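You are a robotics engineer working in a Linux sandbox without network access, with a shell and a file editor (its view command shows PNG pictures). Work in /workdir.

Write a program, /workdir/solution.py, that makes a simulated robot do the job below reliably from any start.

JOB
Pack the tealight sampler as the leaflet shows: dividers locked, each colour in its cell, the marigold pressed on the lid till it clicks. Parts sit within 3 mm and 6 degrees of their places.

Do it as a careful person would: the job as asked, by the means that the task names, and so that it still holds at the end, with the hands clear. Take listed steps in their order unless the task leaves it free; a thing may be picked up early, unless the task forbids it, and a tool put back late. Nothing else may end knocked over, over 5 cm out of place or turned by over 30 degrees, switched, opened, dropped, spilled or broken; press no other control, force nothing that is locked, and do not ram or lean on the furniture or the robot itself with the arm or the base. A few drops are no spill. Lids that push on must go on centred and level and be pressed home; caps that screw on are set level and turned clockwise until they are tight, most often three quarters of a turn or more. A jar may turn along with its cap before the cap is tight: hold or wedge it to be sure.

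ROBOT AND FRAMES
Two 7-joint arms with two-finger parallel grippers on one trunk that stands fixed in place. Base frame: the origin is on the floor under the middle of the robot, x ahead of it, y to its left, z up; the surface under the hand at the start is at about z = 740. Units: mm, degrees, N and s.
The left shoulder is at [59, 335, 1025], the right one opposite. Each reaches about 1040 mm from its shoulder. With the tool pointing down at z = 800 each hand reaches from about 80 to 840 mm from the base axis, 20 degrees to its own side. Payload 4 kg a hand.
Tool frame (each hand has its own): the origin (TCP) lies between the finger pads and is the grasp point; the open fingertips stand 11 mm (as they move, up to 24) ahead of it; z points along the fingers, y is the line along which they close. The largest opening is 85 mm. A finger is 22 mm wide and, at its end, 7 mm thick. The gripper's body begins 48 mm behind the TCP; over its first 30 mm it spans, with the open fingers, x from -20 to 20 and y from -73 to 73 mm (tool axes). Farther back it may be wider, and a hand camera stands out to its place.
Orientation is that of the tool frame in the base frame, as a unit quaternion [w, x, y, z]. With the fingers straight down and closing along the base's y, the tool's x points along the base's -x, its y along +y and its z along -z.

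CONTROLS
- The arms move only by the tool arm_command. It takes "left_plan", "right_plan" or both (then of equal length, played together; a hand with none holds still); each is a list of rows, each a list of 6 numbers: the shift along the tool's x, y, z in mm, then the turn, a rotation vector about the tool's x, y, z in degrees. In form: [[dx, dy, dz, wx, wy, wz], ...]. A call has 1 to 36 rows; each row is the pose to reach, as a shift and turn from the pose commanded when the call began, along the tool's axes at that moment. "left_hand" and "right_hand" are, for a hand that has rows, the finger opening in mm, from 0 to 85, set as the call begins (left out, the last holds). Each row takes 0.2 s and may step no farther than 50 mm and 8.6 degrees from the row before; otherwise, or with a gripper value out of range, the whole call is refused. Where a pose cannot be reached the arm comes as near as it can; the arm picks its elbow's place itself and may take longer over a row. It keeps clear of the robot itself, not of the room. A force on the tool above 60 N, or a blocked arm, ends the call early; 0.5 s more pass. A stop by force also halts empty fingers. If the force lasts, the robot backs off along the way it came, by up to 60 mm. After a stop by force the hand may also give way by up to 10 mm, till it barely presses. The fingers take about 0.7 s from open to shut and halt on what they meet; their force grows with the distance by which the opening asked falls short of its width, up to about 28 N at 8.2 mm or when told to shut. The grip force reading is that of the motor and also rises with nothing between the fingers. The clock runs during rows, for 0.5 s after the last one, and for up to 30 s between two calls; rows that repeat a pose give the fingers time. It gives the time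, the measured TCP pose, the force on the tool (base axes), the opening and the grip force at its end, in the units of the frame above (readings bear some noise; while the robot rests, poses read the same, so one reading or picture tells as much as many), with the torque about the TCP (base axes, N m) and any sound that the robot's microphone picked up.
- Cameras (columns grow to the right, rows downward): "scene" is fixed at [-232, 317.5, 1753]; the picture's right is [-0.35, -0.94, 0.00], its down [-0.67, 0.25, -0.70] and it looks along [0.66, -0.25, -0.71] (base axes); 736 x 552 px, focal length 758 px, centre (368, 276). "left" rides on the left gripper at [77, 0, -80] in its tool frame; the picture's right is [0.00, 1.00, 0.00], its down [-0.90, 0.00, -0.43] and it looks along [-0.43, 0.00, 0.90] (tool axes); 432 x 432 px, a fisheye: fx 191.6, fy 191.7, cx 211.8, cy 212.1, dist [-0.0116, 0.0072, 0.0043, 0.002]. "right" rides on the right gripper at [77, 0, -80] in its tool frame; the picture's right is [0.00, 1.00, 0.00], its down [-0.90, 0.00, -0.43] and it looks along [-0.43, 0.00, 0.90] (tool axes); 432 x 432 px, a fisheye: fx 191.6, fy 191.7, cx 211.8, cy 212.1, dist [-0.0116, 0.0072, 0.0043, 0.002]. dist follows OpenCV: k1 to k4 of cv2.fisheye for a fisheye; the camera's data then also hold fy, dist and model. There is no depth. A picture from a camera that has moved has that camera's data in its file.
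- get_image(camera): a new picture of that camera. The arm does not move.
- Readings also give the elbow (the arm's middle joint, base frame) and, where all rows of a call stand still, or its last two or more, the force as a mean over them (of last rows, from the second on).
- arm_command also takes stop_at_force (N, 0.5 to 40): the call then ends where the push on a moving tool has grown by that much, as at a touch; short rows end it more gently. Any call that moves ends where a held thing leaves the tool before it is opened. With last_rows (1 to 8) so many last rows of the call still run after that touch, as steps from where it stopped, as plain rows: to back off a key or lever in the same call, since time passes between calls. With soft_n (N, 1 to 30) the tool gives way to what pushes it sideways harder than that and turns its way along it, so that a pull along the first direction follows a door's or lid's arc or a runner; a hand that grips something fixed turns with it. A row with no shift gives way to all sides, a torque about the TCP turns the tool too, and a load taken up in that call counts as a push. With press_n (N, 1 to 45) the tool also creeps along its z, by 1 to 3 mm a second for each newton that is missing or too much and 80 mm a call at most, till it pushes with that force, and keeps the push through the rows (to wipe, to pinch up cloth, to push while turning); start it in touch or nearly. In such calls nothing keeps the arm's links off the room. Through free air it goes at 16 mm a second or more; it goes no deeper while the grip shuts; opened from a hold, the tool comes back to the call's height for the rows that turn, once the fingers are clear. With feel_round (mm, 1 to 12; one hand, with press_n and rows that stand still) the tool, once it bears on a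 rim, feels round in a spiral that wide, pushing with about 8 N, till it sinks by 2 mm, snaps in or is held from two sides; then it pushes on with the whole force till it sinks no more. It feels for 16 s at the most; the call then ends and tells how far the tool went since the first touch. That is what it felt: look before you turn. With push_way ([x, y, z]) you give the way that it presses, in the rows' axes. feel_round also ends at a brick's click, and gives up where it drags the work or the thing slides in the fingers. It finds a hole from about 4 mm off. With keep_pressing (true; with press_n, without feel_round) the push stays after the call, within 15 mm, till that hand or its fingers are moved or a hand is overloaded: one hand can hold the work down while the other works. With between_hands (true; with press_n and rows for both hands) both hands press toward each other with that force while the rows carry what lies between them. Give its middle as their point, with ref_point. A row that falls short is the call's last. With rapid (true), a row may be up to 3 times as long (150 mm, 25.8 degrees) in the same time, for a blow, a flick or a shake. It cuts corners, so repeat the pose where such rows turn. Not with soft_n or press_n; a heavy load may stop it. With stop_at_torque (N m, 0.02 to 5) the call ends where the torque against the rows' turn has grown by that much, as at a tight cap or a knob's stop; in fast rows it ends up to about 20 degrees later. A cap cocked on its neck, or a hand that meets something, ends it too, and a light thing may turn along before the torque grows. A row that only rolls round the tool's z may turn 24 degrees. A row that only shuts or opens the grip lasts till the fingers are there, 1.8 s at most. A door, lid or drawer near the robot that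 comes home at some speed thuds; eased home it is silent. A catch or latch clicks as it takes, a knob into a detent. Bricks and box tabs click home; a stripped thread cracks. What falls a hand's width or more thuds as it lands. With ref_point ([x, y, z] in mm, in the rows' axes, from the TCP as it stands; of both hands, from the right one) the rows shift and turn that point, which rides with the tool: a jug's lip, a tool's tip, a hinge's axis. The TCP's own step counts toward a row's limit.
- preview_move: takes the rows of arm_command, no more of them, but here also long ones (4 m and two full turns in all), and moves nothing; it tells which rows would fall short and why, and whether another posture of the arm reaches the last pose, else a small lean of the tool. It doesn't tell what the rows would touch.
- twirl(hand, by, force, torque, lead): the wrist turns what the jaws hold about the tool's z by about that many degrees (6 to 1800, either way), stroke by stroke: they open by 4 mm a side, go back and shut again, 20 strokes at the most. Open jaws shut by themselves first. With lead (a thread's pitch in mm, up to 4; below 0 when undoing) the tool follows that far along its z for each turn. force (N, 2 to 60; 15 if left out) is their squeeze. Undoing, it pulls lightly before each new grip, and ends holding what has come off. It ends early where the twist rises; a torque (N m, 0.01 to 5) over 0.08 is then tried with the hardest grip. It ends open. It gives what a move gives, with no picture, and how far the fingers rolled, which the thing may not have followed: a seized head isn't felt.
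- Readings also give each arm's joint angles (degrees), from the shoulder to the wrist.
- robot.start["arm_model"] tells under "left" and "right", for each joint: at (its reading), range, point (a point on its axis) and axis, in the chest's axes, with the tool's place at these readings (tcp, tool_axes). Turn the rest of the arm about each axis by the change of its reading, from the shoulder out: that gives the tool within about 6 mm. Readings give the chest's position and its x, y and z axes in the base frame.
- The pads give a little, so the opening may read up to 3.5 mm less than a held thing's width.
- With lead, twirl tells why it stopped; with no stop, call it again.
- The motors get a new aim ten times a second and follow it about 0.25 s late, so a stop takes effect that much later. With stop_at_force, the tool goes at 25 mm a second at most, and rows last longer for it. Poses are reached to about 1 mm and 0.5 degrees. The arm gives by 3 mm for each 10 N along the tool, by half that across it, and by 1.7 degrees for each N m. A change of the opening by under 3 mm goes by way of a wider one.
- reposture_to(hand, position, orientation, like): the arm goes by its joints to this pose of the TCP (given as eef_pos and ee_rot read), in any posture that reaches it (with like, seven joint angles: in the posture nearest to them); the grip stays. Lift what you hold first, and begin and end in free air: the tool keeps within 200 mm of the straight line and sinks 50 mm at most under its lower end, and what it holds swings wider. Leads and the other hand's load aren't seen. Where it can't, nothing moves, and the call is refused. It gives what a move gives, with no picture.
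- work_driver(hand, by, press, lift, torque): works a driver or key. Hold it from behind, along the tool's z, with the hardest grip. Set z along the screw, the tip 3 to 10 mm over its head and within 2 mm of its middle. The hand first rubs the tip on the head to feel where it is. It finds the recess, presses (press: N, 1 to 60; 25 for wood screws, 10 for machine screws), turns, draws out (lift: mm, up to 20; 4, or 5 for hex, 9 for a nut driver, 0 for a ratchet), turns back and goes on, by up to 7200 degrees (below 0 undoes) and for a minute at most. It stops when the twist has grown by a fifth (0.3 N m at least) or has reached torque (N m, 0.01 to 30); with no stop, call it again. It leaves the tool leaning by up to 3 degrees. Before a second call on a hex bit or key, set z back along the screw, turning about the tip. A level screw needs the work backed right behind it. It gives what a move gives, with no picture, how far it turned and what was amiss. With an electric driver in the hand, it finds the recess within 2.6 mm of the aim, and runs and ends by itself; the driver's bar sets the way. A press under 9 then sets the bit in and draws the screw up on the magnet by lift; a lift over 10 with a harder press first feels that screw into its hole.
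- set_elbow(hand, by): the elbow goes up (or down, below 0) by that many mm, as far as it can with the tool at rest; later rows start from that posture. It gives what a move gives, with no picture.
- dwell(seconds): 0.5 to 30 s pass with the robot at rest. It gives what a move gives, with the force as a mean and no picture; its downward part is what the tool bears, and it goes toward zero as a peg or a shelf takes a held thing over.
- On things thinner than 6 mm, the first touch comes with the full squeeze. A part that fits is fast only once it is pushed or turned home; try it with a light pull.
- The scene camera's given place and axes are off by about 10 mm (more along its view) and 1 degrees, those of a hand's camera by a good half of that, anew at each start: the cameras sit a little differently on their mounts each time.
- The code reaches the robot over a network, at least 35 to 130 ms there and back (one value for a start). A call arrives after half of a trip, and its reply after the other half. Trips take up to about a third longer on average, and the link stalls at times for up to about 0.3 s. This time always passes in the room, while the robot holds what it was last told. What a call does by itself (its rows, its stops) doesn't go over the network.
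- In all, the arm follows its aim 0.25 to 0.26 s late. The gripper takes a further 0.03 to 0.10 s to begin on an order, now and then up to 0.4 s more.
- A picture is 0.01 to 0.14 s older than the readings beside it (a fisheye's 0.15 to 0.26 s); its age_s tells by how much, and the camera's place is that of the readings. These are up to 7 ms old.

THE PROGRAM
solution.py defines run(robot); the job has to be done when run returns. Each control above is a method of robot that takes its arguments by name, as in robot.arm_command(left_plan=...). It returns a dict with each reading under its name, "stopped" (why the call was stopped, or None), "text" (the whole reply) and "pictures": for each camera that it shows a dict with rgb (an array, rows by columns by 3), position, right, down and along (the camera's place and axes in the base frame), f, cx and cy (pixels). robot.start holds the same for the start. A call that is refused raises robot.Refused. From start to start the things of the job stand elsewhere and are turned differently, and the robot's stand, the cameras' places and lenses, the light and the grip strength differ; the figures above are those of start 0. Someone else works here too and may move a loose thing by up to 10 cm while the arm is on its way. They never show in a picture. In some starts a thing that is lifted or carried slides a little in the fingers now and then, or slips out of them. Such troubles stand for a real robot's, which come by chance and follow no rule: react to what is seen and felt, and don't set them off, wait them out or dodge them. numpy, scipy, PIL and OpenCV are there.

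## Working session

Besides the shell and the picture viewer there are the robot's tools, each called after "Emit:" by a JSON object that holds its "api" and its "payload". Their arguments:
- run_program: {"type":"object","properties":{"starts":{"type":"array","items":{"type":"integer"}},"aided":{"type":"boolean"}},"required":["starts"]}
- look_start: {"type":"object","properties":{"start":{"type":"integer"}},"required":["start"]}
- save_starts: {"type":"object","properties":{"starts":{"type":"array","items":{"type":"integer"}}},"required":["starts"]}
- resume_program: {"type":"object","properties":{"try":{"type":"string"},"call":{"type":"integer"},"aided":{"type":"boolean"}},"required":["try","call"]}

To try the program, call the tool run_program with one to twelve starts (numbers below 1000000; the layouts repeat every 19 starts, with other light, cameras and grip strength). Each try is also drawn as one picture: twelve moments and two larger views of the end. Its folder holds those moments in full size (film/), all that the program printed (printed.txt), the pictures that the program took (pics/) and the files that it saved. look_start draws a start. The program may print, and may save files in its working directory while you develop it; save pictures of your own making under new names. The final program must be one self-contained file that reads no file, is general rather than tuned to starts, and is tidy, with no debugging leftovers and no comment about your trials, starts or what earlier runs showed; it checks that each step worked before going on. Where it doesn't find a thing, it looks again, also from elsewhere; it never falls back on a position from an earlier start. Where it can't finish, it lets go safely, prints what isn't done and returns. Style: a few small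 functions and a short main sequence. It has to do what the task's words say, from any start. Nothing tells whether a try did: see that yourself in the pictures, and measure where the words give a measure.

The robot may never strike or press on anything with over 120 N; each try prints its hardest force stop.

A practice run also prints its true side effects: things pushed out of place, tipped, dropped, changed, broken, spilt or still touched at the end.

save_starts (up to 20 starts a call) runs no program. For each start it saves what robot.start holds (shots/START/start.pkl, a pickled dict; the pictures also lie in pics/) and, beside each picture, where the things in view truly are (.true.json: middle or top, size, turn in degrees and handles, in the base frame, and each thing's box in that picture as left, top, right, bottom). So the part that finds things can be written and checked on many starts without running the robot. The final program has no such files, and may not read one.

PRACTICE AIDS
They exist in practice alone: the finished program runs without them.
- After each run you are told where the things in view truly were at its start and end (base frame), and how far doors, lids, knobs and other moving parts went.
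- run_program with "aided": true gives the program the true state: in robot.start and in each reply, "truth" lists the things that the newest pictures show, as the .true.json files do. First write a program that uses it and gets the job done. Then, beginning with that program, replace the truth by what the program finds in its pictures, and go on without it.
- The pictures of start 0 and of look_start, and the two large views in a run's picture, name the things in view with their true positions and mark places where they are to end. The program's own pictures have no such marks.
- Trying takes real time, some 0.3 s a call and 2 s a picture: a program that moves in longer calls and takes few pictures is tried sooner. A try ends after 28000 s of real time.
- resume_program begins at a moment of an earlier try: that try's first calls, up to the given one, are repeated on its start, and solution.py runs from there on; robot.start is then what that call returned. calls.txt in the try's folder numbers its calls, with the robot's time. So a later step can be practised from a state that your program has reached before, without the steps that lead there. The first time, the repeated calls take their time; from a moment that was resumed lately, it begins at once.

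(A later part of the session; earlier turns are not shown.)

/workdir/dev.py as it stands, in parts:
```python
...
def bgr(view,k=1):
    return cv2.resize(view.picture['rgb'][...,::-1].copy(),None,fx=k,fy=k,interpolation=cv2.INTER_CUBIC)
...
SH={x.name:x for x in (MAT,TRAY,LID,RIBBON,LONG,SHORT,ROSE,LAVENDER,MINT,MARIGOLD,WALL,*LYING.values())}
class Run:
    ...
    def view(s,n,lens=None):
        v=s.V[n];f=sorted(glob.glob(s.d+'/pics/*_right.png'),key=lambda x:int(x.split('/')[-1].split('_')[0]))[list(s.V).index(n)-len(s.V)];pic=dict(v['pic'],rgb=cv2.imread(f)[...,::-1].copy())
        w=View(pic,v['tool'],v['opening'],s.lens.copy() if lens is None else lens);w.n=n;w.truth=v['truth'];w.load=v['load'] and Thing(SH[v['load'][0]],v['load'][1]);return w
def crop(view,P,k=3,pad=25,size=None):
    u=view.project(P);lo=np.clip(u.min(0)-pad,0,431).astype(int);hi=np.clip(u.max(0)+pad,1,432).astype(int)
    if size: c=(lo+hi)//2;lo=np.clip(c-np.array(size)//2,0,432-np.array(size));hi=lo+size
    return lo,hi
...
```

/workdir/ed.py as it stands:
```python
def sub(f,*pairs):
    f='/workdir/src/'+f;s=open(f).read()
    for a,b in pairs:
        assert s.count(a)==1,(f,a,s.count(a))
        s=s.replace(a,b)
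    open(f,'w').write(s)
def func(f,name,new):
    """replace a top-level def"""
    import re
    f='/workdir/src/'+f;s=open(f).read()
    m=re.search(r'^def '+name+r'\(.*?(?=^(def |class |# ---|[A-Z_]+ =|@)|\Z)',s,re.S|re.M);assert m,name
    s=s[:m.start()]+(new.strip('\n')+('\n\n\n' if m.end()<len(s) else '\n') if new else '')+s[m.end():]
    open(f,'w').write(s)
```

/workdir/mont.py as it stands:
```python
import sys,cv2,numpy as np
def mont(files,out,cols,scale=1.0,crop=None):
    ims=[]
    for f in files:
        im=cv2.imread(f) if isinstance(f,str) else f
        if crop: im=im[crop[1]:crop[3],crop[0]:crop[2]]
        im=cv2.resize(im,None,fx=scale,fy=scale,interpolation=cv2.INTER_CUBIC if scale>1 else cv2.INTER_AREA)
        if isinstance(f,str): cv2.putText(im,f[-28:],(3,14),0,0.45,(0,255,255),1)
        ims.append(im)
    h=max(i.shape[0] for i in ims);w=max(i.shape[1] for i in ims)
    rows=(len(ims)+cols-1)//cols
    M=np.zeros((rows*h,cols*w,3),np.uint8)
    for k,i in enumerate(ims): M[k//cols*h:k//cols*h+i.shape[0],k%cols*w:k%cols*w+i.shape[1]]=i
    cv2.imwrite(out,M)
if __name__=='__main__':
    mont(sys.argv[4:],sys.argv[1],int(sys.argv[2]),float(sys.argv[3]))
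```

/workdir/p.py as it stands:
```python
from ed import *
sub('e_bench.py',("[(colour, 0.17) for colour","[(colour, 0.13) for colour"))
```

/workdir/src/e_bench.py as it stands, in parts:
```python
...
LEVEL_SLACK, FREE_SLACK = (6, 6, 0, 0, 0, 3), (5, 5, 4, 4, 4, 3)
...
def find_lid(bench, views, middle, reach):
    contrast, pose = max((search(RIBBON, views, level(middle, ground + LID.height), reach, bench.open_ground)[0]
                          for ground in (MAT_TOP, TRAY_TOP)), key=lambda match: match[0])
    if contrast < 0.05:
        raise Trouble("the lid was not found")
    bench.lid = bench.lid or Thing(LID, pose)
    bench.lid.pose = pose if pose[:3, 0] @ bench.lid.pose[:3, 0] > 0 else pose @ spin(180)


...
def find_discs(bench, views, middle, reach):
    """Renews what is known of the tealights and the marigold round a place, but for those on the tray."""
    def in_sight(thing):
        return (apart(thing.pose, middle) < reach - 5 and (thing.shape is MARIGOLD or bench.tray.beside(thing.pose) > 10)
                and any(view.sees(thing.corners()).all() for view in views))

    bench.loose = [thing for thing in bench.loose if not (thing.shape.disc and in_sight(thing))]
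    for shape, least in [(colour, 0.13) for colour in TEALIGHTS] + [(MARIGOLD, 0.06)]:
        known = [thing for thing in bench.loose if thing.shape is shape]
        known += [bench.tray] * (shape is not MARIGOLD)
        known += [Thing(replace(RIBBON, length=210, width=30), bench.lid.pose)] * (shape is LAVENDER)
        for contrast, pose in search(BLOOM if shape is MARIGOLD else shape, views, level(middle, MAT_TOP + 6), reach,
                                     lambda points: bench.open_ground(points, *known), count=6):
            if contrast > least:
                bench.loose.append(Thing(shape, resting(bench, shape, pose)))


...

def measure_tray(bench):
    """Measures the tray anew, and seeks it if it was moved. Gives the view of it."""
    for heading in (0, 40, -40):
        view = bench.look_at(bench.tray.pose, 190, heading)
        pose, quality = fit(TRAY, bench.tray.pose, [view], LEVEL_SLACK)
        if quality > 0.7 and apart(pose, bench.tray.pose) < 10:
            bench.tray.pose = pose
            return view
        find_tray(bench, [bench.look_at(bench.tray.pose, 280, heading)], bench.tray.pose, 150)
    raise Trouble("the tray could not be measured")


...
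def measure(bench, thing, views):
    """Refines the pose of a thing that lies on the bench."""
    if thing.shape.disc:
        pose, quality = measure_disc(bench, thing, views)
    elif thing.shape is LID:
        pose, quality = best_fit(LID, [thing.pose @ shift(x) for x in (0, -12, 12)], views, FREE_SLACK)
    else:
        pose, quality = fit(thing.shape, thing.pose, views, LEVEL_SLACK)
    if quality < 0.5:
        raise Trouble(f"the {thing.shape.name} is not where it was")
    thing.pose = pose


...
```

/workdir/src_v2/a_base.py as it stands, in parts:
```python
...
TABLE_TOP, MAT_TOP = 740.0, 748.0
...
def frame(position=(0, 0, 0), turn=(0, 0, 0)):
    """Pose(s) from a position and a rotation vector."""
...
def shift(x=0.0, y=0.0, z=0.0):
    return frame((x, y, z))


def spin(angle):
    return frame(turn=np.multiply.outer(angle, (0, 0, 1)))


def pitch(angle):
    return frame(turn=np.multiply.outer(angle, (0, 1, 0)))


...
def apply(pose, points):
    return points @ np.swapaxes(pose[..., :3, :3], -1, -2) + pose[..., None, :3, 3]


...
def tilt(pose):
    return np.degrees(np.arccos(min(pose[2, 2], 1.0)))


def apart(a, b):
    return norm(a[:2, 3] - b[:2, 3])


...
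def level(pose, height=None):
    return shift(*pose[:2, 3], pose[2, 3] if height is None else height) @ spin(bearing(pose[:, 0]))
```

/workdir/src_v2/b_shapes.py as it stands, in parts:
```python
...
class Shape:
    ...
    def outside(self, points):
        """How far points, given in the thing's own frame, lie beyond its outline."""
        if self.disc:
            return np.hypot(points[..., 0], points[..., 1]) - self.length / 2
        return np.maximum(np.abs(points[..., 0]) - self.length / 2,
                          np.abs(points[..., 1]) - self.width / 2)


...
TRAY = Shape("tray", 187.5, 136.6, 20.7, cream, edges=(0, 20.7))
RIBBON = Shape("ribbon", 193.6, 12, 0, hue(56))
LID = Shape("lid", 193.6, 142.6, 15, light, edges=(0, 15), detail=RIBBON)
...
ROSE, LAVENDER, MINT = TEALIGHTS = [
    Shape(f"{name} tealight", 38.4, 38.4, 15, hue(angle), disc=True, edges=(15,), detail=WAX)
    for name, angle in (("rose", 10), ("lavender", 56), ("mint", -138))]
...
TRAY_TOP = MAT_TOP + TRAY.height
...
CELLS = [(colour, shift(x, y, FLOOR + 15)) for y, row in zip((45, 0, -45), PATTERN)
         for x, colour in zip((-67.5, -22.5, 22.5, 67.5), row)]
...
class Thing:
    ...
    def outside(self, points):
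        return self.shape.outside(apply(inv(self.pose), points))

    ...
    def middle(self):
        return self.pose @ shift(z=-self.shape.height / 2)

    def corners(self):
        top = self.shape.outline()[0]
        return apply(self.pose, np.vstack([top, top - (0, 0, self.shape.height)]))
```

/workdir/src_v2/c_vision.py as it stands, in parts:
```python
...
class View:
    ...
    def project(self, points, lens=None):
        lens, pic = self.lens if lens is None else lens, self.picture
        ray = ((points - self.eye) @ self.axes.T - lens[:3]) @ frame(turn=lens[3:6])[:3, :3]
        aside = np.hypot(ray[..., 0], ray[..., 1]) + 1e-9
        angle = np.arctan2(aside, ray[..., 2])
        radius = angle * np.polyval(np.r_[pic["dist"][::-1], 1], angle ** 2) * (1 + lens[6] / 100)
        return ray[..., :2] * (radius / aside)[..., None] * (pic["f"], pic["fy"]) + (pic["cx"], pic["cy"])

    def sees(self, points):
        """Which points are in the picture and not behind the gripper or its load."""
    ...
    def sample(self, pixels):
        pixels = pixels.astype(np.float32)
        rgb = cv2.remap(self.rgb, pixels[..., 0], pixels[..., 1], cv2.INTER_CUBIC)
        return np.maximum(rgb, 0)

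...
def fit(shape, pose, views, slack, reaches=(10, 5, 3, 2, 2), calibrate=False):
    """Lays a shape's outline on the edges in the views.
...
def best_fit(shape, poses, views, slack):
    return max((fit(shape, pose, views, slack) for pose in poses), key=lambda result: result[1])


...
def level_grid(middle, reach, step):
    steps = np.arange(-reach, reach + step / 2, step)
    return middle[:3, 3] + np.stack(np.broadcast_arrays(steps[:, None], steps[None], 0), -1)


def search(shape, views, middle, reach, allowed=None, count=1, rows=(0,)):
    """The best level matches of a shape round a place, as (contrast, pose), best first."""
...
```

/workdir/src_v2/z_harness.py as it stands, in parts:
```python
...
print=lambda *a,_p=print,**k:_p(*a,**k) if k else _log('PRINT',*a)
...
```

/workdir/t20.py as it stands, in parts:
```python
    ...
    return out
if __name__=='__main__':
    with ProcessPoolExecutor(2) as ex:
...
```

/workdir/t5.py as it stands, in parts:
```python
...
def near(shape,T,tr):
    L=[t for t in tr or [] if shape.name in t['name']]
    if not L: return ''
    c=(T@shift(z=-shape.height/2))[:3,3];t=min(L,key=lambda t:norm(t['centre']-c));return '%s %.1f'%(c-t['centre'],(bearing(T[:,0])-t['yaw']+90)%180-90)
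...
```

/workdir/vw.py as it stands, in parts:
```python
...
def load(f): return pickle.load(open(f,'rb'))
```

View /workdir/m.png

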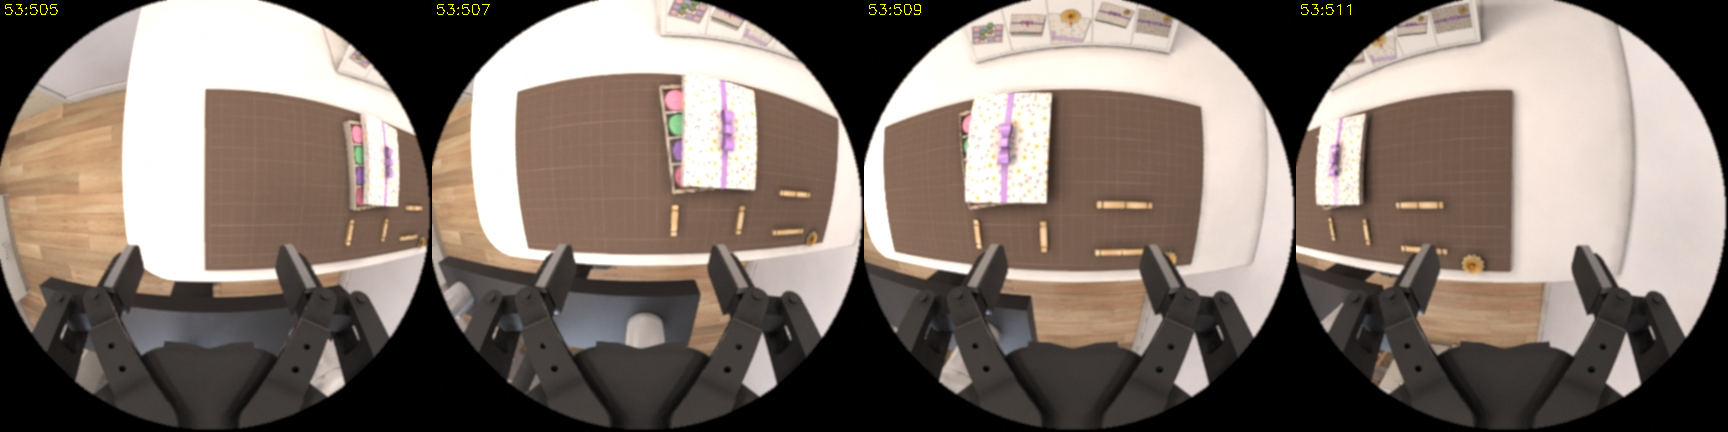

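```bash
cd /workdir; python3 - <<'E'
from ed import *
sub('e_bench.py',
("""    contrast, pose = max((search(RIBBON, views, level(middle, ground + LID.height), reach, bench.open_ground)[0]
                          for ground in (MAT_TOP, TRAY_TOP)), key=lambda match: match[0])
    if contrast < 0.05:""",
"""    contrast, pose = max((search(RIBBON, views, level(middle, ground + LID.height), reach, bench.open_ground)[0]
                          for ground in np.linspace(MAT_TOP, TRAY_TOP, 3)), key=lambda match: match[0])
    if contrast < 0.08:"""),
("""        pose, quality = best_fit(LID, [thing.pose @ shift(x) for x in (0, -12, 12)], views, FREE_SLACK)""",
"""        starts = [thing.pose @ shift(x, 0, z) for x in (0, -12, 12) for z in (0, -14, 14)]
        pose, quality = best_fit(LID, starts, views, FREE_SLACK)"""))
E
cat > t22.py <<'E'
from dev import *
def wick(view,shape,pose):
    grid=apply(pose,level_grid(np.eye(4),16,0.5))
    rgb=view.sample(view.project(grid))
    out=[]
    for tone in (shape.tone(rgb), ):
        tone=ndimage.gaussian_filter(tone,1)
        dip=(ndimage.grey_closing(tone,11)-tone)[20:45,20:45]
        out.append(dip.max()/max(np.median(tone),0.05))
    return out[0],np.median(tone),rgb
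if __name__=='__main__':
    res=[]
    for d in sorted(glob.glob('runs/02[89]_start*')):
        R=Run(d.split('/')[1]);r=[]
        for f in R.fits:
            if f['who']=='pick' and 'tealight' in f['shape']:
                v=R.view(f['views'][0]);w,m,rgb=wick(v,SH[f['shape']],f['out']);r.append((w,m,f['q'],f['shape'][0],v.n));res.append((w,d[-2:],v.n,f['q'],rgb))
        print(d[-2:],len(r),' '.join('%s%d:%.2f/%.2f q%.2f'%(x[3],x[4],x[0],x[1],x[2]) for x in sorted(r)[:4]),'median %.2f'%np.median([x[0] for x in r] or [0]))
    res.sort(key=lambda r:r[0]);ims=[]
    for w,s,n,q,rgb in res[:40]:
        im=cv2.resize(rgb[...,::-1].clip(0,255).astype(np.uint8),None,fx=2.5,fy=2.5);cv2.putText(im,f'{s}:{n} {w:.2f}',(2,12),0,.45,(0,255,255),1);ims.append(im)
    mont(ims,'m.png',10,1)
E
python3 t22.py
```

```text
38 12 r128:0.24/0.38 q0.91 r160:0.27/0.37 q0.98 r144:0.29/0.36 q0.87 r182:0.29/0.37 q0.93 median 0.47
41 13 r186:0.30/0.38 q0.96 r169:0.32/0.42 q0.97 r136:0.39/0.39 q0.97 r119:0.43/0.40 q0.96 median 0.59
43 12 r194:0.17/0.38 q0.81 r142:0.19/0.42 q0.90 r159:0.21/0.42 q0.96 r175:0.25/0.40 q0.99 median 0.50
44 12 r156:0.19/0.30 q0.89 r191:0.21/0.30 q0.96 r140:0.22/0.30 q0.95 r172:0.27/0.40 q0.94 median 0.52
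45 12 r175:0.27/0.40 q0.99 r124:0.28/0.41 q0.98 r143:0.32/0.37 q0.88 r159:0.37/0.40 q0.89 median 0.52
46 12 r140:0.17/0.43 q0.97 r161:0.22/0.41 q0.93 r123:0.22/0.38 q0.87 r177:0.26/0.39 q0.97 median 0.51
47 13 r221:0.22/0.39 q0.96 r189:0.34/0.40 q0.93 r205:0.34/0.37 q0.99 r263:0.34/0.39 q0.93 median 0.50
48 12 r149:0.23/0.39 q0.97 r114:0.31/0.44 q0.97 r167:0.32/0.39 q0.92 r133:0.38/0.41 q0.94 median 0.55
49 14 r190:0.36/0.44 q0.99 r116:0.40/0.46 q0.99 r132:0.46/0.26 q0.98 r148:0.47/0.48 q1.00 median 0.64
50 13 r152:0.28/0.33 q0.99 r169:0.39/0.31 q1.00 r186:0.39/0.16 q0.90 m329:0.51/0.46 q1.00 median 0.60
54 12 r115:0.17/0.34 q0.88 r147:0.23/0.37 q0.87 r169:0.24/0.35 q0.92 r131:0.26/0.35 q0.82 median 0.35
55 12 r160:0.48/0.50 q1.00 r181:0.49/0.50 q0.99 r144:0.52/0.43 q0.99 r127:0.58/0.46 q1.00 median 0.74
39 21 r148:0.29/0.33 q0.90 r302:0.29/0.30 q0.93 r275:0.34/0.27 q0.99 r231:0.37/0.29 q0.95 median 0.48
40 23 l503:0.05/0.56 q0.35 l524:0.06/0.56 q0.35 l480:0.06/0.55 q0.34 l548:0.07/0.55 q0.36 median 0.46
42 28 l522:0.11/0.54 q0.36 l574:0.12/0.54 q0.36 l405:0.12/0.54 q0.36 l502:0.12/0.54 q0.36 median 0.29
51 43 r217:0.01/0.24 q1.00 l620:0.11/0.47 q0.36 l750:0.11/0.48 q0.36 l702:0.11/0.48 q0.36 median 0.15
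52 23 r144:0.29/0.36 q1.00 r169:0.40/0.36 q1.00 r257:0.41/0.34 q0.98 r233:0.43/0.33 q0.98 median 0.55
53 19 r119:0.17/0.29 q0.85 r202:0.23/0.32 q0.92 r175:0.27/0.24 q1.00 r135:0.31/0.29 q0.99 median 0.60
56 19 r180:0.47/0.40 q1.00 r230:0.49/0.40 q1.00 r205:0.49/0.46 q1.00 r163:0.51/0.48 q1.00 median 0.63
57 0  median 0.00
```

View /workdir/m.png

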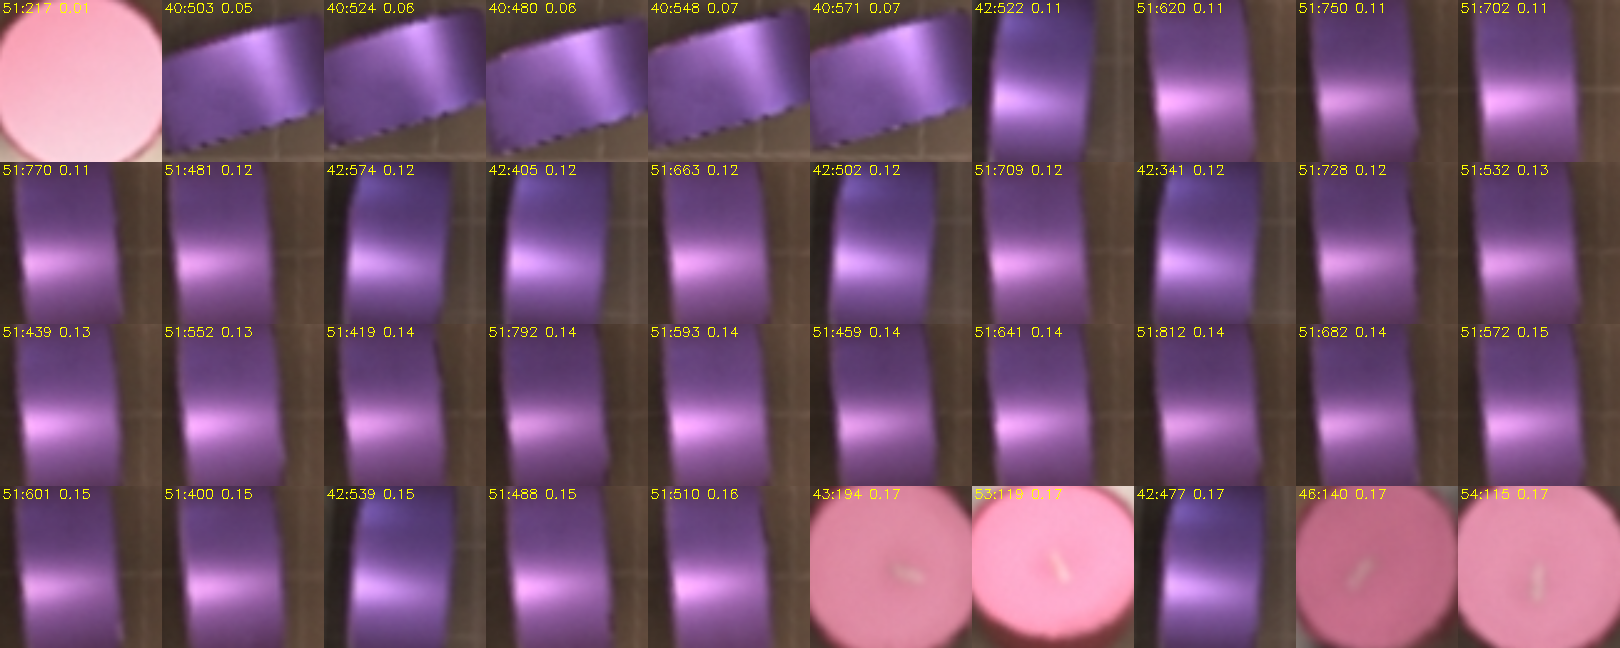

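```bash
cd /workdir; cat > t23.py <<'E'
from dev import *
from scipy.optimize import differential_evolution
def covers(shape, middles, eye, points):
    """How far the sight lines from an eye through points pass inside a disc with its middle at these poses (0..1)."""
    start = apply(inv(middles), eye[None])
    rays = (points - eye) @ middles[..., :3, :3]
    faces = [(side * shape.height / 2 - start[..., 2]) / rays[..., 2] for side in (-1, 1)]
    closest = -(start * rays)[..., :2].sum(-1) / (rays[..., :2] ** 2).sum(-1)
    share = np.clip(closest, np.minimum(*faces), np.maximum(*faces))
    return np.clip(0.5 - shape.outside(start + share[..., None] * rays), 0, 1)
def match_tumbled(shape, views, near, others=()):
    grid = level_grid(near, 45, 1.5)
    blots = []
    for view in views:
        blot = (np.clip(shape.tone(view.sample(view.project(grid))) / 0.12 - 1, -1, 1) * view.sees(grid)).ravel()
        for other in others: blot *= 1 - covers(shape, other.middle(), view.eye, grid.reshape(-1, 3))
        blots.append(blot)
    def middles(values):
        return frame(near[:3, 3] + values[:3].T) @ spin(values[3]) @ pitch(values[4])
    def mismatch(values):
        return -sum(covers(shape, middles(values), view.eye, grid.reshape(-1, 3)) @ blot for view, blot in zip(views, blots))
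    r = differential_evolution(mismatch, [(-15, 15), (-15, 15), (-28, 18), (-20, 200), (-100, 100)], vectorized=True, updating="deferred", polish=False, seed=0, popsize=10, maxiter=60)
    T=middles(r.x)
    return T, -r.fun/sum(covers(shape,T,v.eye,grid.reshape(-1,3)).sum() for v in views), r.nit
if __name__=='__main__':
    ims=[]
    for run,ns,shape,px in (('029_start40',(480,483),LAVENDER,None),('029_start42',(307,309),LAVENDER,None),('029_start51',(400,402),LAVENDER,None),('029_start42',(192,307,309),ROSE,None),('029_start51',(215,217),ROSE,0),('029_start56',(600,),ROSE,None),('029_start51',(926,),MINT,None)):
        R=Run(run);views=[R.view(min(k for k in R.V if k>=n)) for n in ns]
        C=[t for v in views for t in v.truth if shape.name in t['name'] and (t.get('tilt') or 0)>15]
        if not C: print(run,ns,'none',[(t['name'],t['centre'],t.get('tilt')) for t in views[0].truth if shape.name in t['name']]);continue
        t=C[0];near=level(frame(t['centre']),TRAY_TOP)@shift(4,-3);t0=time.time()
        T,q,nit=match_tumbled(shape,views,near)
        print(run,ns,T[:3,3]-t['centre'],'tilt',tilt(T),t['tilt'],'z',t['centre'][2],'q',q,nit,'%.1fs'%(time.time()-t0))
        for v in views:
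            im=bgr(v,3);P=Thing(shape,T@shift(z=7.5)).corners()
            for p in v.project(P): cv2.circle(im,(int((p[0]+.5)*3),int((p[1]+.5)*3)),1,(0,255,255),-1)
            lo,hi=crop(v,P,size=(100,100));ims.append(im[lo[1]*3:hi[1]*3,lo[0]*3:hi[0]*3])
    mont(ims,'m.png',5,1)
E
python3 t23.py; python3 -c "import scipy;print(scipy.__version__)"
```

```text
029_start40 (480, 483) [0.89 0.36 1.21] tilt 93.55922026182894 90 z 767.0 q 0.882588544050972 28 2.7s
029_start42 (307, 309) [-10.67  -0.54  23.97] tilt 92.97852583457089 20 z 754.0 q 0.0 1 0.2s
029_start51 (400, 402) [-0.31 -0.65 -0.02] tilt 82.76185747150306 90 z 767.0 q 0.8321326662263954 30 2.6s
029_start42 (192, 307, 309) [-0.25 -0.67  1.06] tilt 20.585522056792968 28 z 767.0 q 0.5353610870459741 26 3.3s
029_start51 (215, 217) [-1.51  0.35  0.84] tilt 1.8370594143042152 180 z 756.0 q 0.6754901622495401 26 2.2s
029_start56 (600,) [ 1.17  3.81 -5.37] tilt 44.87241496019809 90 z 770.0 q 0.8839148421408815 40 1.6s
029_start51 (926,) [ 0.54 -3.75 17.09] tilt 59.96267519710697 43 z 769.0 q 0.8351925128269424 40 1.9s
1.16.1
```

View /workdir/m.png

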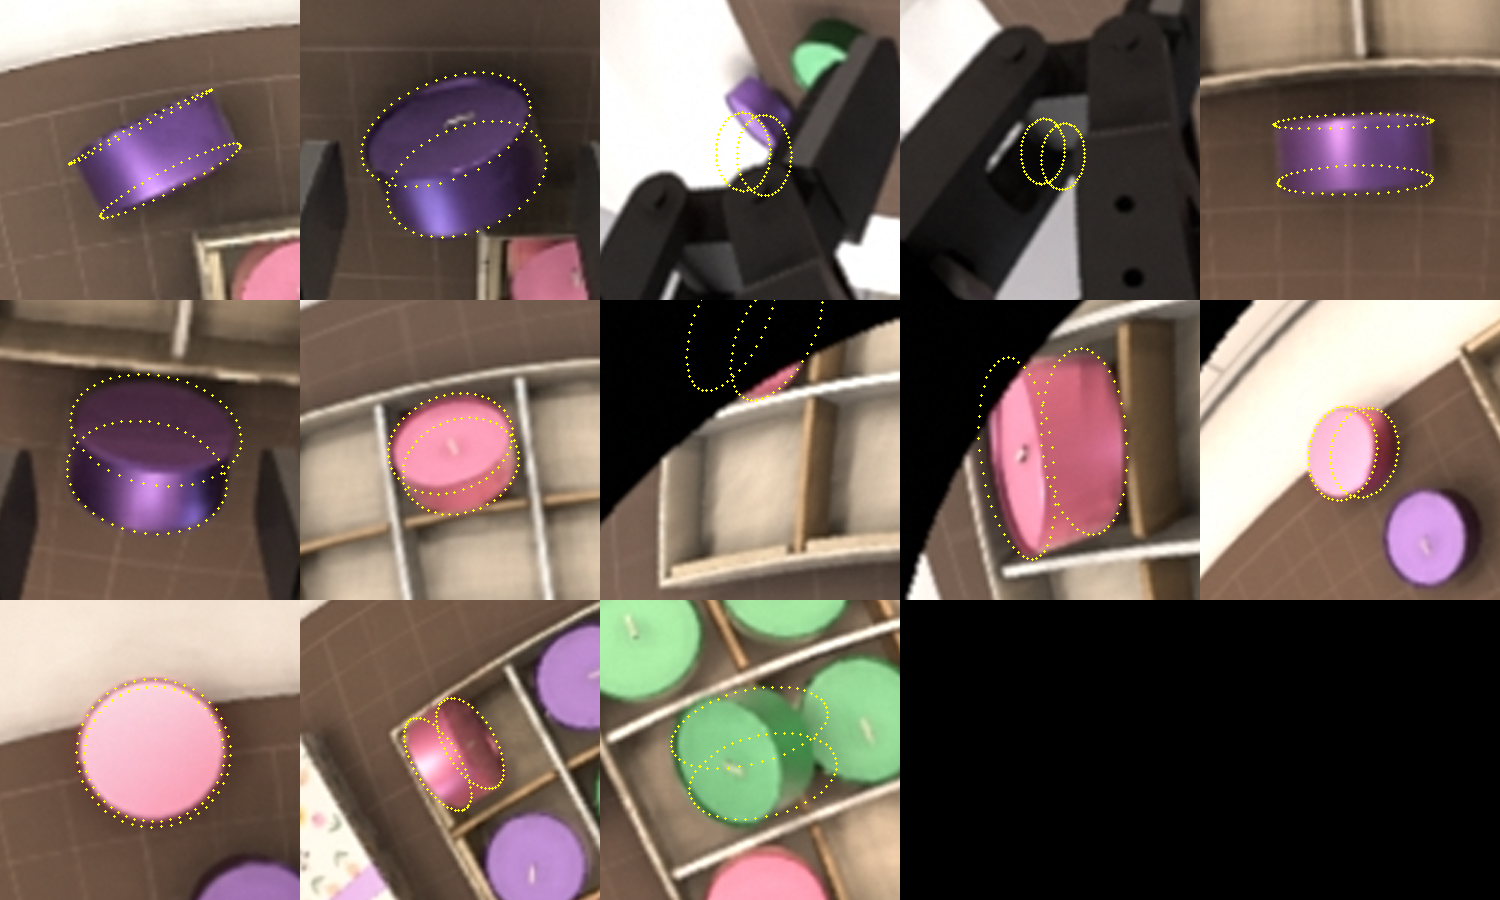

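```bash
cd /workdir; cat > t24.py <<'E'
from dev import *
from t22 import wick
from concurrent.futures import ProcessPoolExecutor
def job(d):
    R=Run(d.split('/')[1]);out=[]
    F=[f for f in R.fits if f['who']=='measure_tray' and f['q']>0.7]
    for f in F[6::2]:
        v=R.view(f['views'][0]);tray=Thing(TRAY,f['out'])
        if v.load: continue
        for colour in TEALIGHTS:
            for contrast, pose in search(colour, [v], level(tray.pose, TRAY_TOP - 3), 130, lambda points: tray.outside(points) < 10, count=5):
                if contrast<0.17: continue
                D=[apart(pose,tray.pose@c) for _,c in CELLS]
                L=[t for t in v.truth if colour.name in t['name'] and norm(np.array(t['centre'][:2])-pose[:2,3])<20]
                if not L: continue
                t=L[0];cell=tray.pose@CELLS[np.argmin(D)][1]
                T,q=fit(colour,cell,[v],(3,3,0,0,0,0))
                T2,q2=fit(replace(colour,edges=(0,),detail=None),cell,[v],(3,3,0,0,0,0))
                T3,q3=fit(replace(colour,edges=(0,),detail=None,tone=light),cell,[v],(3,3,0,0,0,0))
                out.append((int(d[-2:]),v.n,TEALIGHTS.index(colour),t['centre'][2],t.get('tilt') or 0,contrast,min(D),q,apart(T,cell),q2,apart(T2,cell),q3,apart(T3,cell),wick(v,colour,T)[0]))
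    return out
if __name__=='__main__':
    with ProcessPoolExecutor(2) as ex: A=np.array(sum(ex.map(job,sorted(glob.glob('runs/02[89]_start*'))),[]))
    np.save('t24.npy',A);ok=(A[:,3]<761)&(A[:,4]<8)
    print(ok.sum());print('z tilt contrast dist q d q2 d2 q3 d3 wick');print(np.percentile(A[ok,3:],(0,0.5,2,10,50,90,98,100),axis=0))
    B=A[~ok];_,i=np.unique(B[:,[0,2,3,4]],axis=0,return_index=True);print(len(B));print(B[np.lexsort(B[:,[1,4,3,2,0]].T)][::2])
E
time python3 t24.py
```

```text
783
z tilt contrast dist q d q2 d2 q3 d3 wick
[[756.     0.     0.17   0.11   0.14   0.03   0.     0.     0.41   0.11   0.  ]
 [759.     0.     0.23   0.16   0.69   0.12   0.58   0.16   0.45   0.17   0.06]
 [759.     0.     0.29   0.29   0.71   0.19   0.69   0.26   0.49   0.29   0.09]
 [759.     0.     0.33   0.73   0.79   0.59   0.79   0.51   0.56   0.53   0.15]
 [759.     0.     0.41   1.59   0.91   1.78   0.98   1.36   0.69   1.38   0.38]
 [759.     0.     0.48   2.9    0.96   3.09   1.     2.51   0.83   3.11   0.56]
 [759.     0.     0.5    3.78   1.     3.95   1.     3.29   0.9    4.73   0.63]
 [759.     0.     0.52  33.12   1.     4.8    1.     4.14   0.95   5.63   0.71]]
42
[[  40.    690.      2.    776.      0.      0.42    6.67    0.62    6.73    0.52    6.09    1.      6.25    0.43]
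 [  42.    192.      0.    767.     28.      0.42    2.8     0.55    2.48    0.49    2.88    0.91    4.05    0.29]
 [  42.    251.      0.    767.     28.      0.42    2.81    0.55    2.5     0.48    2.93    0.91    4.06    0.23]
 [  42.    321.      0.    767.     28.      0.4     2.83    0.57    2.66    0.48    3.05    0.92    3.81    0.35]
 [  42.    402.      0.    767.     28.      0.41    2.86    0.54    2.76    0.47    3.06    0.89    3.66    0.3 ]
 [  42.    474.      0.    767.     28.      0.42    2.85    0.55    2.62    0.47    3.03    0.91    4.06    0.22]
 [  42.    554.      0.    767.     28.      0.38    2.85    0.55    2.53    0.48    3.01    0.91    4.      0.29]
 [  42.    618.      0.    767.     28.      0.36    2.82    0.56    2.31    0.46    2.68    0.88    4.08    0.33]
 [  42.    688.      0.    767.     28.      0.29    2.8     0.56    2.46    0.45    2.89    0.88    3.9     0.46]
 [  51.    373.      0.    759.    180.      0.19    1.01    0.93    3.73    0.46    0.1     0.61    3.41    0.01]
 [  51.    767.      0.    759.    180.      0.19    1.37    0.94    4.05    0.5     0.1     0.65    3.73    0.03]
 [  51.    859.      0.    759.    180.      0.18    1.6     0.94    3.78    0.42    0.86    0.6     3.33    0.06]
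 [  51.    942.      0.    759.    180.      0.19    1.34    0.93    4.      0.47    0.2     0.63    3.69    0.02]
 [  51.    985.      2.    769.     43.      0.43   12.5     0.36    1.02    0.68   11.55    0.61    1.21    0.64]
 [  51.   1059.      2.    769.     43.      0.43   10.51    0.39    0.72    0.67   11.61    0.6     0.93    0.6 ]
 [  52.    365.      1.    769.     46.      0.46   12.54    0.35    1.93    0.62   11.78    0.49    1.08    0.52]
 [  56.    203.      0.    770.     90.      0.38    3.31    0.41    2.34    0.55    2.2     0.55    3.48    0.61]
 [  56.    292.      0.    770.     90.      0.38    3.31    0.38    2.18    0.54    2.17    0.48    3.11    0.53]
 [  56.    372.      0.    770.     90.      0.36    3.3     0.4     3.15    0.54    3.19    0.51    3.92    0.38]
 [  56.    460.      0.    770.     90.      0.37    3.36    0.4     3.33    0.54    3.4     0.52    4.52    0.66]
 [  56.    570.      0.    770.     90.      0.38    6.79    0.37    4.59    0.52    4.99    0.48    1.33    0.31]]
real	1m4.514s
user	2m2.440s
sys	0m0.530s
```

```bash
cd /workdir; python3 - <<'E'
import pickle,glob,numpy as np
np.set_printoptions(precision=2,suppress=True,linewidth=200)
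Q=[]
for d in sorted(glob.glob('runs/02[3-8]_start*')):
    try: D=pickle.load(open(d+'/dev.pkl','rb'))
    except Exception as e: continue
    Q+=[(f['q'],d[5:],f['views'][0]) for f in D['fits'] if f['who']=='pick' and 'tealight' in f['shape']]
print(len(Q),[(round(float(q),2),d,n) for q,d,n in sorted(Q)[:14]])
A=np.load('t24.npy');ok=(A[:,3]<761)&(A[:,4]<8);print(A[ok&(A[:,7]<0.7)])
E
grep -a -n -B3 -A12 "TROUBLE" runs/029_start40/log.txt | sed -n 1,90p | cut -c1-190
```

```text
200 [(0.38, '028_start49', 320), (0.56, '024_start4', 298), (0.58, '028_start55', 282), (0.59, '024_start4', 266), (0.62, '024_start10', 291), (0.69, '028_start48', 300), (0.72, '028_start55', 198), (0.75, '028_start47', 392), (0.75, '028_start49', 264), (0.78, '028_start49', 282), (0.78, '024_start17', 289), (0.81, '028_start41', 218), (0.81, '024_start10', 225), (0.81, '028_start48', 234)]
[[ 49.   297.     1.   759.     0.     0.47   2.66   0.69   3.64   0.99   2.75   0.67   1.15   0.61]
 [ 49.   335.     1.   759.     0.     0.47   2.68   0.7    3.89   1.     2.9    0.71   1.12   0.56]
 [ 49.   369.     1.   759.     0.     0.46   2.69   0.69   3.76   0.99   2.8    0.66   1.08   0.57]
 [ 39.   557.     2.   756.     0.     0.17  33.12   0.14   4.8    0.     0.     0.71   0.66   0.  ]
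 [ 56.   502.     1.   759.     0.     0.39   4.98   0.69   4.45   0.96   3.7    0.67   2.74   0.58]
 [ 56.   570.     1.   759.     0.     0.39   3.7    0.7    4.51   0.96   3.74   0.46   3.12   0.62]
 [ 56.   614.     1.   759.     0.     0.39   3.7    0.68   4.51   0.96   3.63   0.6    2.73   0.43]]
74- 131  291   fit measure_tray tray q1.00 [ 453 -455  769   91    0] d [-0.1 -0.2 -0. ] vs true [-0.5  0.3  0.8] yaw 0.5 tilt 0 
75- 133  296   touch 4 left 5.9 stopped err [ 1.5  0.2 -5.9 -0.3 -0.3  0.1] gap 0.0 q [ -2 114   3  32   9]
76- 134  300   sway 5 left 5.4 err [ 1.8  0.6 -5.4  0.  -0.1 -0. ] gap 0.0
77: 134  300 TROUBLE the short divider does not sit in its slot [-13  34  -2 114   3  32  10]
78- 134  300 PRINT Trouble: the short divider does not sit in its slot
79- 147  322   search ribbon 0.27(502,-811)
80- 151  332   fit measure_tray tray q1.00 [ 453 -455  769   91    0] d [-0.3  0.1  0. ] vs true [-0.6  0.   0.8] yaw 0.5 tilt 0 
81- 151  332   search rose tealight 0.37(216,-344) 0.32(325,-231) 0.31(576,-197) 0.28(233,-238) 0.09(202,-235) 0.06(185,-344)
82- 151  332   search lavender tealight 0.44(321,-296) 0.42(488,-259) 0.41(519,-85) 0.41(413,-89) 0.02(223,-235) 0.01(321,-231)
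83- 151  332   search mint tealight 0.44(219,-143) 0.42(230,-418) 0.41(291,-95) 0.40(440,-167) 0.01(199,-418) 0.01(474,68)
84- 151  332   search marigold 0.18(343,-821) 0.00(323,-383) 0.00(479,-849) 0.00(534,-852) 0.00(564,-770) 0.00(530,-774)
85- 160  345   search short divider 0.26(442,-414) 0.22(472,-412) 0.22(568,-374)
86- 160  345   search fallen short divider 0.33(572,-392) 0.32(572,-430) 0.13(450,-408)
87- 169  369   search short divider 0.26(445,-415) 0.24(475,-413) 0.18(415,-417)
88- 169  369   search fallen short divider 0.13(455,-409) 0.09(425,-411) 0.09(489,-441)
89- 169  369 NOTE found short divider [ 453. -414.  773.    4.    6.] vs true [-0.8 -3.3 -0.4] yaw -0.2 tilt 21
--
103- 199  445   fit measure_tray tray q1.00 [ 455 -457  769   90    0] d [ 0.1 -0.3  0.1] vs true [-0.4  0.3  0.8] yaw -0.1 tilt 0 
104- 201  450   touch 4 left 7.3 stopped err [ 2.7  0.5 -7.3 -0.  -0.2 -0.1] gap 0.3 q [  9 113  -9  33  20]
105- 202  454   sway 5 left 6.4 err [ 3.1 -0.  -6.4  0.5 -0.1 -0.2] gap 0.3
106: 202  454 TROUBLE the short divider does not sit in its slot [ -6  34   8 113  -9  33  21]
107- 202  454 PRINT Trouble: the short divider does not sit in its slot
108- 215  475   search ribbon 0.27(502,-811)
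109- 218  483   fit measure_tray tray q1.00 [ 454 -457  769   90    0] d [-0.1  0.2 -0.1] vs true [-0.5  0.2  0.8] yaw -0.1 tilt 0 
110- 218  483   search rose tealight 0.38(216,-344) 0.29(325,-235) 0.29(576,-197) 0.28(233,-238) 0.07(206,-225) 0.05(185,-344)
111- 218  483   search lavender tealight 0.43(321,-296) 0.41(488,-262) 0.41(519,-85) 0.41(413,-89) 0.03(226,-235) 0.02(321,-231)
112- 218  483   search mint tealight 0.44(219,-143) 0.43(226,-418) 0.41(291,-95) 0.40(440,-167) 0.02(253,-405) 0.01(250,-143)
113- 218  483   search marigold 0.19(343,-821) 0.00(479,-849) 0.00(299,-522) 0.00(534,-852) 0.00(272,-509) 0.00(316,-390)
114- 229  499   search short divider 0.26(455,-408) 0.24(569,-386) 0.22(571,-430)
115- 229  499   search fallen short divider 0.36(571,-396) 0.34(571,-426) 0.12(353,-344)
116- 238  520   search short divider 0.23(444,-409) 0.20(478,-407) 0.18(414,-409)
117- 238  520   search fallen short divider 0.09(458,-403) 0.08(462,-443) 0.08(490,-421)
118- 238  520 NOTE found short divider [ 455. -408.  775.    2.    0.] vs true [-1.1 -0.  -0.2] yaw -0.2 tilt 0
--
134- 262  575   fit <genexpr> rose  q0.94 [ 214 -344  762 -180   13] d [-0.2 -0.   6.7  0.  12.9] vs true [-1.2 -0.4  1.4] yaw 0.0 tilt 16 
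135- 262  575   plan lean -23 skew 0 span 275 effort 0.4
136- 266  583   touch 3 left -1.5  err [-0.8  2.   1.8 -0.1  0.   0.2] gap 50.7 q [ 19 140 -27  33  28]
137: 271  591 TROUBLE injected drop rose tealight f 0.65 [-18  46  10  91  -5  76  11]
138- 271  591 PRINT Trouble: injected drop rose tealight f 0.65
139- 281  608   search ribbon 0.27(502,-811)
140- 285  617   fit measure_tray tray q1.00 [ 455 -457  769   90    0] d [ 0.3 -0.1 -0. ] vs true [-0.3  0.5  0.8] yaw -0.2 tilt 0 
141- 285  617   search rose tealight 0.34(349,-439) 0.32(325,-235) 0.30(576,-197) 0.29(233,-238) 0.09(202,-231) 0.02(508,-786)
142- 285  617   search lavender tealight 0.44(321,-296) 0.41(488,-262) 0.41(519,-85) 0.41(413,-89) 0.02(226,-235) 0.01(321,-231)
143- 285  617   search mint tealight 0.44(219,-143) 0.43(230,-418) 0.41(291,-95) 0.40(440,-167) 0.01(247,-129) 0.01(199,-418)
144- 285  617   search marigold 0.19(343,-821) 0.00(534,-852) 0.00(479,-849) 0.00(313,-390) 0.00(530,-774) 0.00(564,-770)
145- 285  617 PICK rose tealight
146- 285  617   plan lean -20 skew 0 span 412 effort 0.0
147- 289  625   fit pick rose  q0.96 [ 347 -440  763    0    0] d [0.9 1.1] vs true [-0.8  0.1 -0.5] yaw 0.0 tilt 0 
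148- 289  625   plan lean -20 skew 0 span 411 effort 0.0
149- 292  630   fit measure_disc rose  q0.78 [ 346 -440  763    0    0] d [-0.8 -0.4] vs true [-1.6 -0.4 -0.5] yaw 0.0 tilt 0 
--
175- 324  676   fit <genexpr> rose  q0.85 [ 577 -196  765    0    2] d [ 0.7 -0.2 10.2 -1.7  0.4] vs true [-0.5 -0.4  1.7] yaw 0.0 tilt 0 
176- 324  676   plan lean 0 skew 0 span 537 effort 0.0
177- 326  681   touch 3 left 0.1  err [-1.2 -2.2 -0.1  0.3 -0.1  0.1] gap 50.6 q [ -6  87   6  45 -40]
178: 330  688 TROUBLE injected drop rose tealight f 0.65 [-19  40  -8  94   7  47 -12]
179- 330  688 PRINT Trouble: injected drop rose tealight f 0.65
180- 341  706   search ribbon 0.27(502,-811)
181- 345  716   fit measure_tray tray q1.00 [ 455 -457  769   90    0] d [ 0.1 -0.2  0. ] vs true [-0.3  0.4  0.8] yaw -0.1 tilt 0 
182- 345  716   search rose tealight 0.32(559,-391) 0.29(233,-238) 0.08(206,-225) 0.02(444,-837) 0.02(508,-786) 0.02(692,-527)
183- 345  716   search lavender tealight 0.44(321,-296) 0.41(413,-89) 0.41(488,-259) 0.41(519,-85) 0.02(226,-235) 0.01(692,-527)
184- 345  716   search mint tealight 0.44(219,-143) 0.43(226,-418) 0.41(291,-95) 0.40(440,-167) 0.01(253,-405) 0.01(247,-129)
185- 345  716   search marigold 0.18(343,-821) 0.00(299,-519) 0.00(265,-515) 0.00(479,-849) 0.00(534,-852) 0.00(313,-390)
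186- 345  716 PICK rose tealight
187- 345  716   plan lean 0 skew 0 span 507 effort 0.0
188- 347  722   fit pick rose  q0.97 [ 561 -391  763    0    0] d [-0.2  0.2] vs true [-0.1 -0.2 -0.5] yaw 0.0 tilt 0 
189- 347  722   plan lean 0 skew 0 span 508 effort 0.0
190- 349  724   fit measure_disc rose  q0.81 [ 561 -391  763    0    0] d [-0.3  0.3] vs true [-0.4  0.1 -0.5] yaw 0.0 tilt 0 
--
216- 382  775   fit <genexpr> laven q0.82 [ 325 -296  765 -180    0] d [-1.1 -0.  10.   0.4  0.1] vs true [-0.  -0.1  1.5] yaw 0.0 tilt 0 
217- 382  775   plan lean -10 skew 0 span 326 effort 0.0
218- 384  779   touch 3 left -0.6  err [-0.4  2.3  0.6  0.1  0.  -0.1] gap 50.4 q [ -5 130   3  28  -8]
219: 388  786 TROUBLE injected drop lavender tealight f 0.81 [-20  33  -1 108   5  48  15]
220- 388  786 PRINT Trouble: injected drop lavender tealight f 0.81
221- 400  806   search ribbon 0.27(502,-811)
222- 403  815   fit measure_tray tray q0.95 [ 455 -456  769   90    0] d [ 0.  -0.2 -0. ] vs true [-0.1  0.5  0.8] yaw -0.2 tilt 0 
223- 403  815   search rose tealight 0.03(508,-786) 0.03(444,-837) 0.02(692,-527) 0.02(505,-99) 0.02(556,-867) 0.02(481,-799)
224- 403  815   search lavender tealight 0.41(488,-259) 0.41(519,-85) 0.41(413,-89) 0.01(692,-527) 0.01(158,-371) 0.01(158,-10)
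225- 403  815   search mint tealight 0.45(219,-143) 0.43(226,-418) 0.41(291,-95) 0.40(440,-167) 0.01(253,-405) 0.01(250,-143)
226- 403  815   search marigold 0.18(343,-821) 0.00(479,-849) 0.00(316,-390) 0.00(534,-852) 0.00(564,-770) 0.00(530,-774)
227- 403  815 PICK lavender tealight
228- 403  815   plan lean -5 skew 0 span 373 effort 0.7
229- 405  820   fit pick laven q0.98 [ 395 -414  781    0    0] d [ 7.4 -4.5] vs true [ 0.1 -0.2 -3.8] yaw 0.0 tilt 3 
230- 405  820   plan lean -5 skew 0 span 381 effort 0.7
231- 407  824   fit measure_disc laven q0.34 [ 395 -414  781    0    0] d [-0.3 -0.1] vs true [-0.1 -0.3 -3.8] yaw 0.0 tilt 3 
--
273- 456  899   fit measure_disc laven q0.79 [517 -87 763   0   0] d [-1.   0.2] vs true [-1.2  0.  -0.5] yaw 0.0 tilt 0 
274- 456  899   plan lean 0 skew 0 span 521 effort 0.0
275- 458  902   touch 3 left -0.5  err [-0.5  0.4  0.5  0.1  0.1 -0.1] gap 50.4 q [  2  91  -3  43 -46]
276: 462  910 TROUBLE injected drop lavender tealight f 0.86 [-10  35   1 103  -1  42  -8]
277- 462  910 PRINT Trouble: injected drop lavender tealight f 0.86
```

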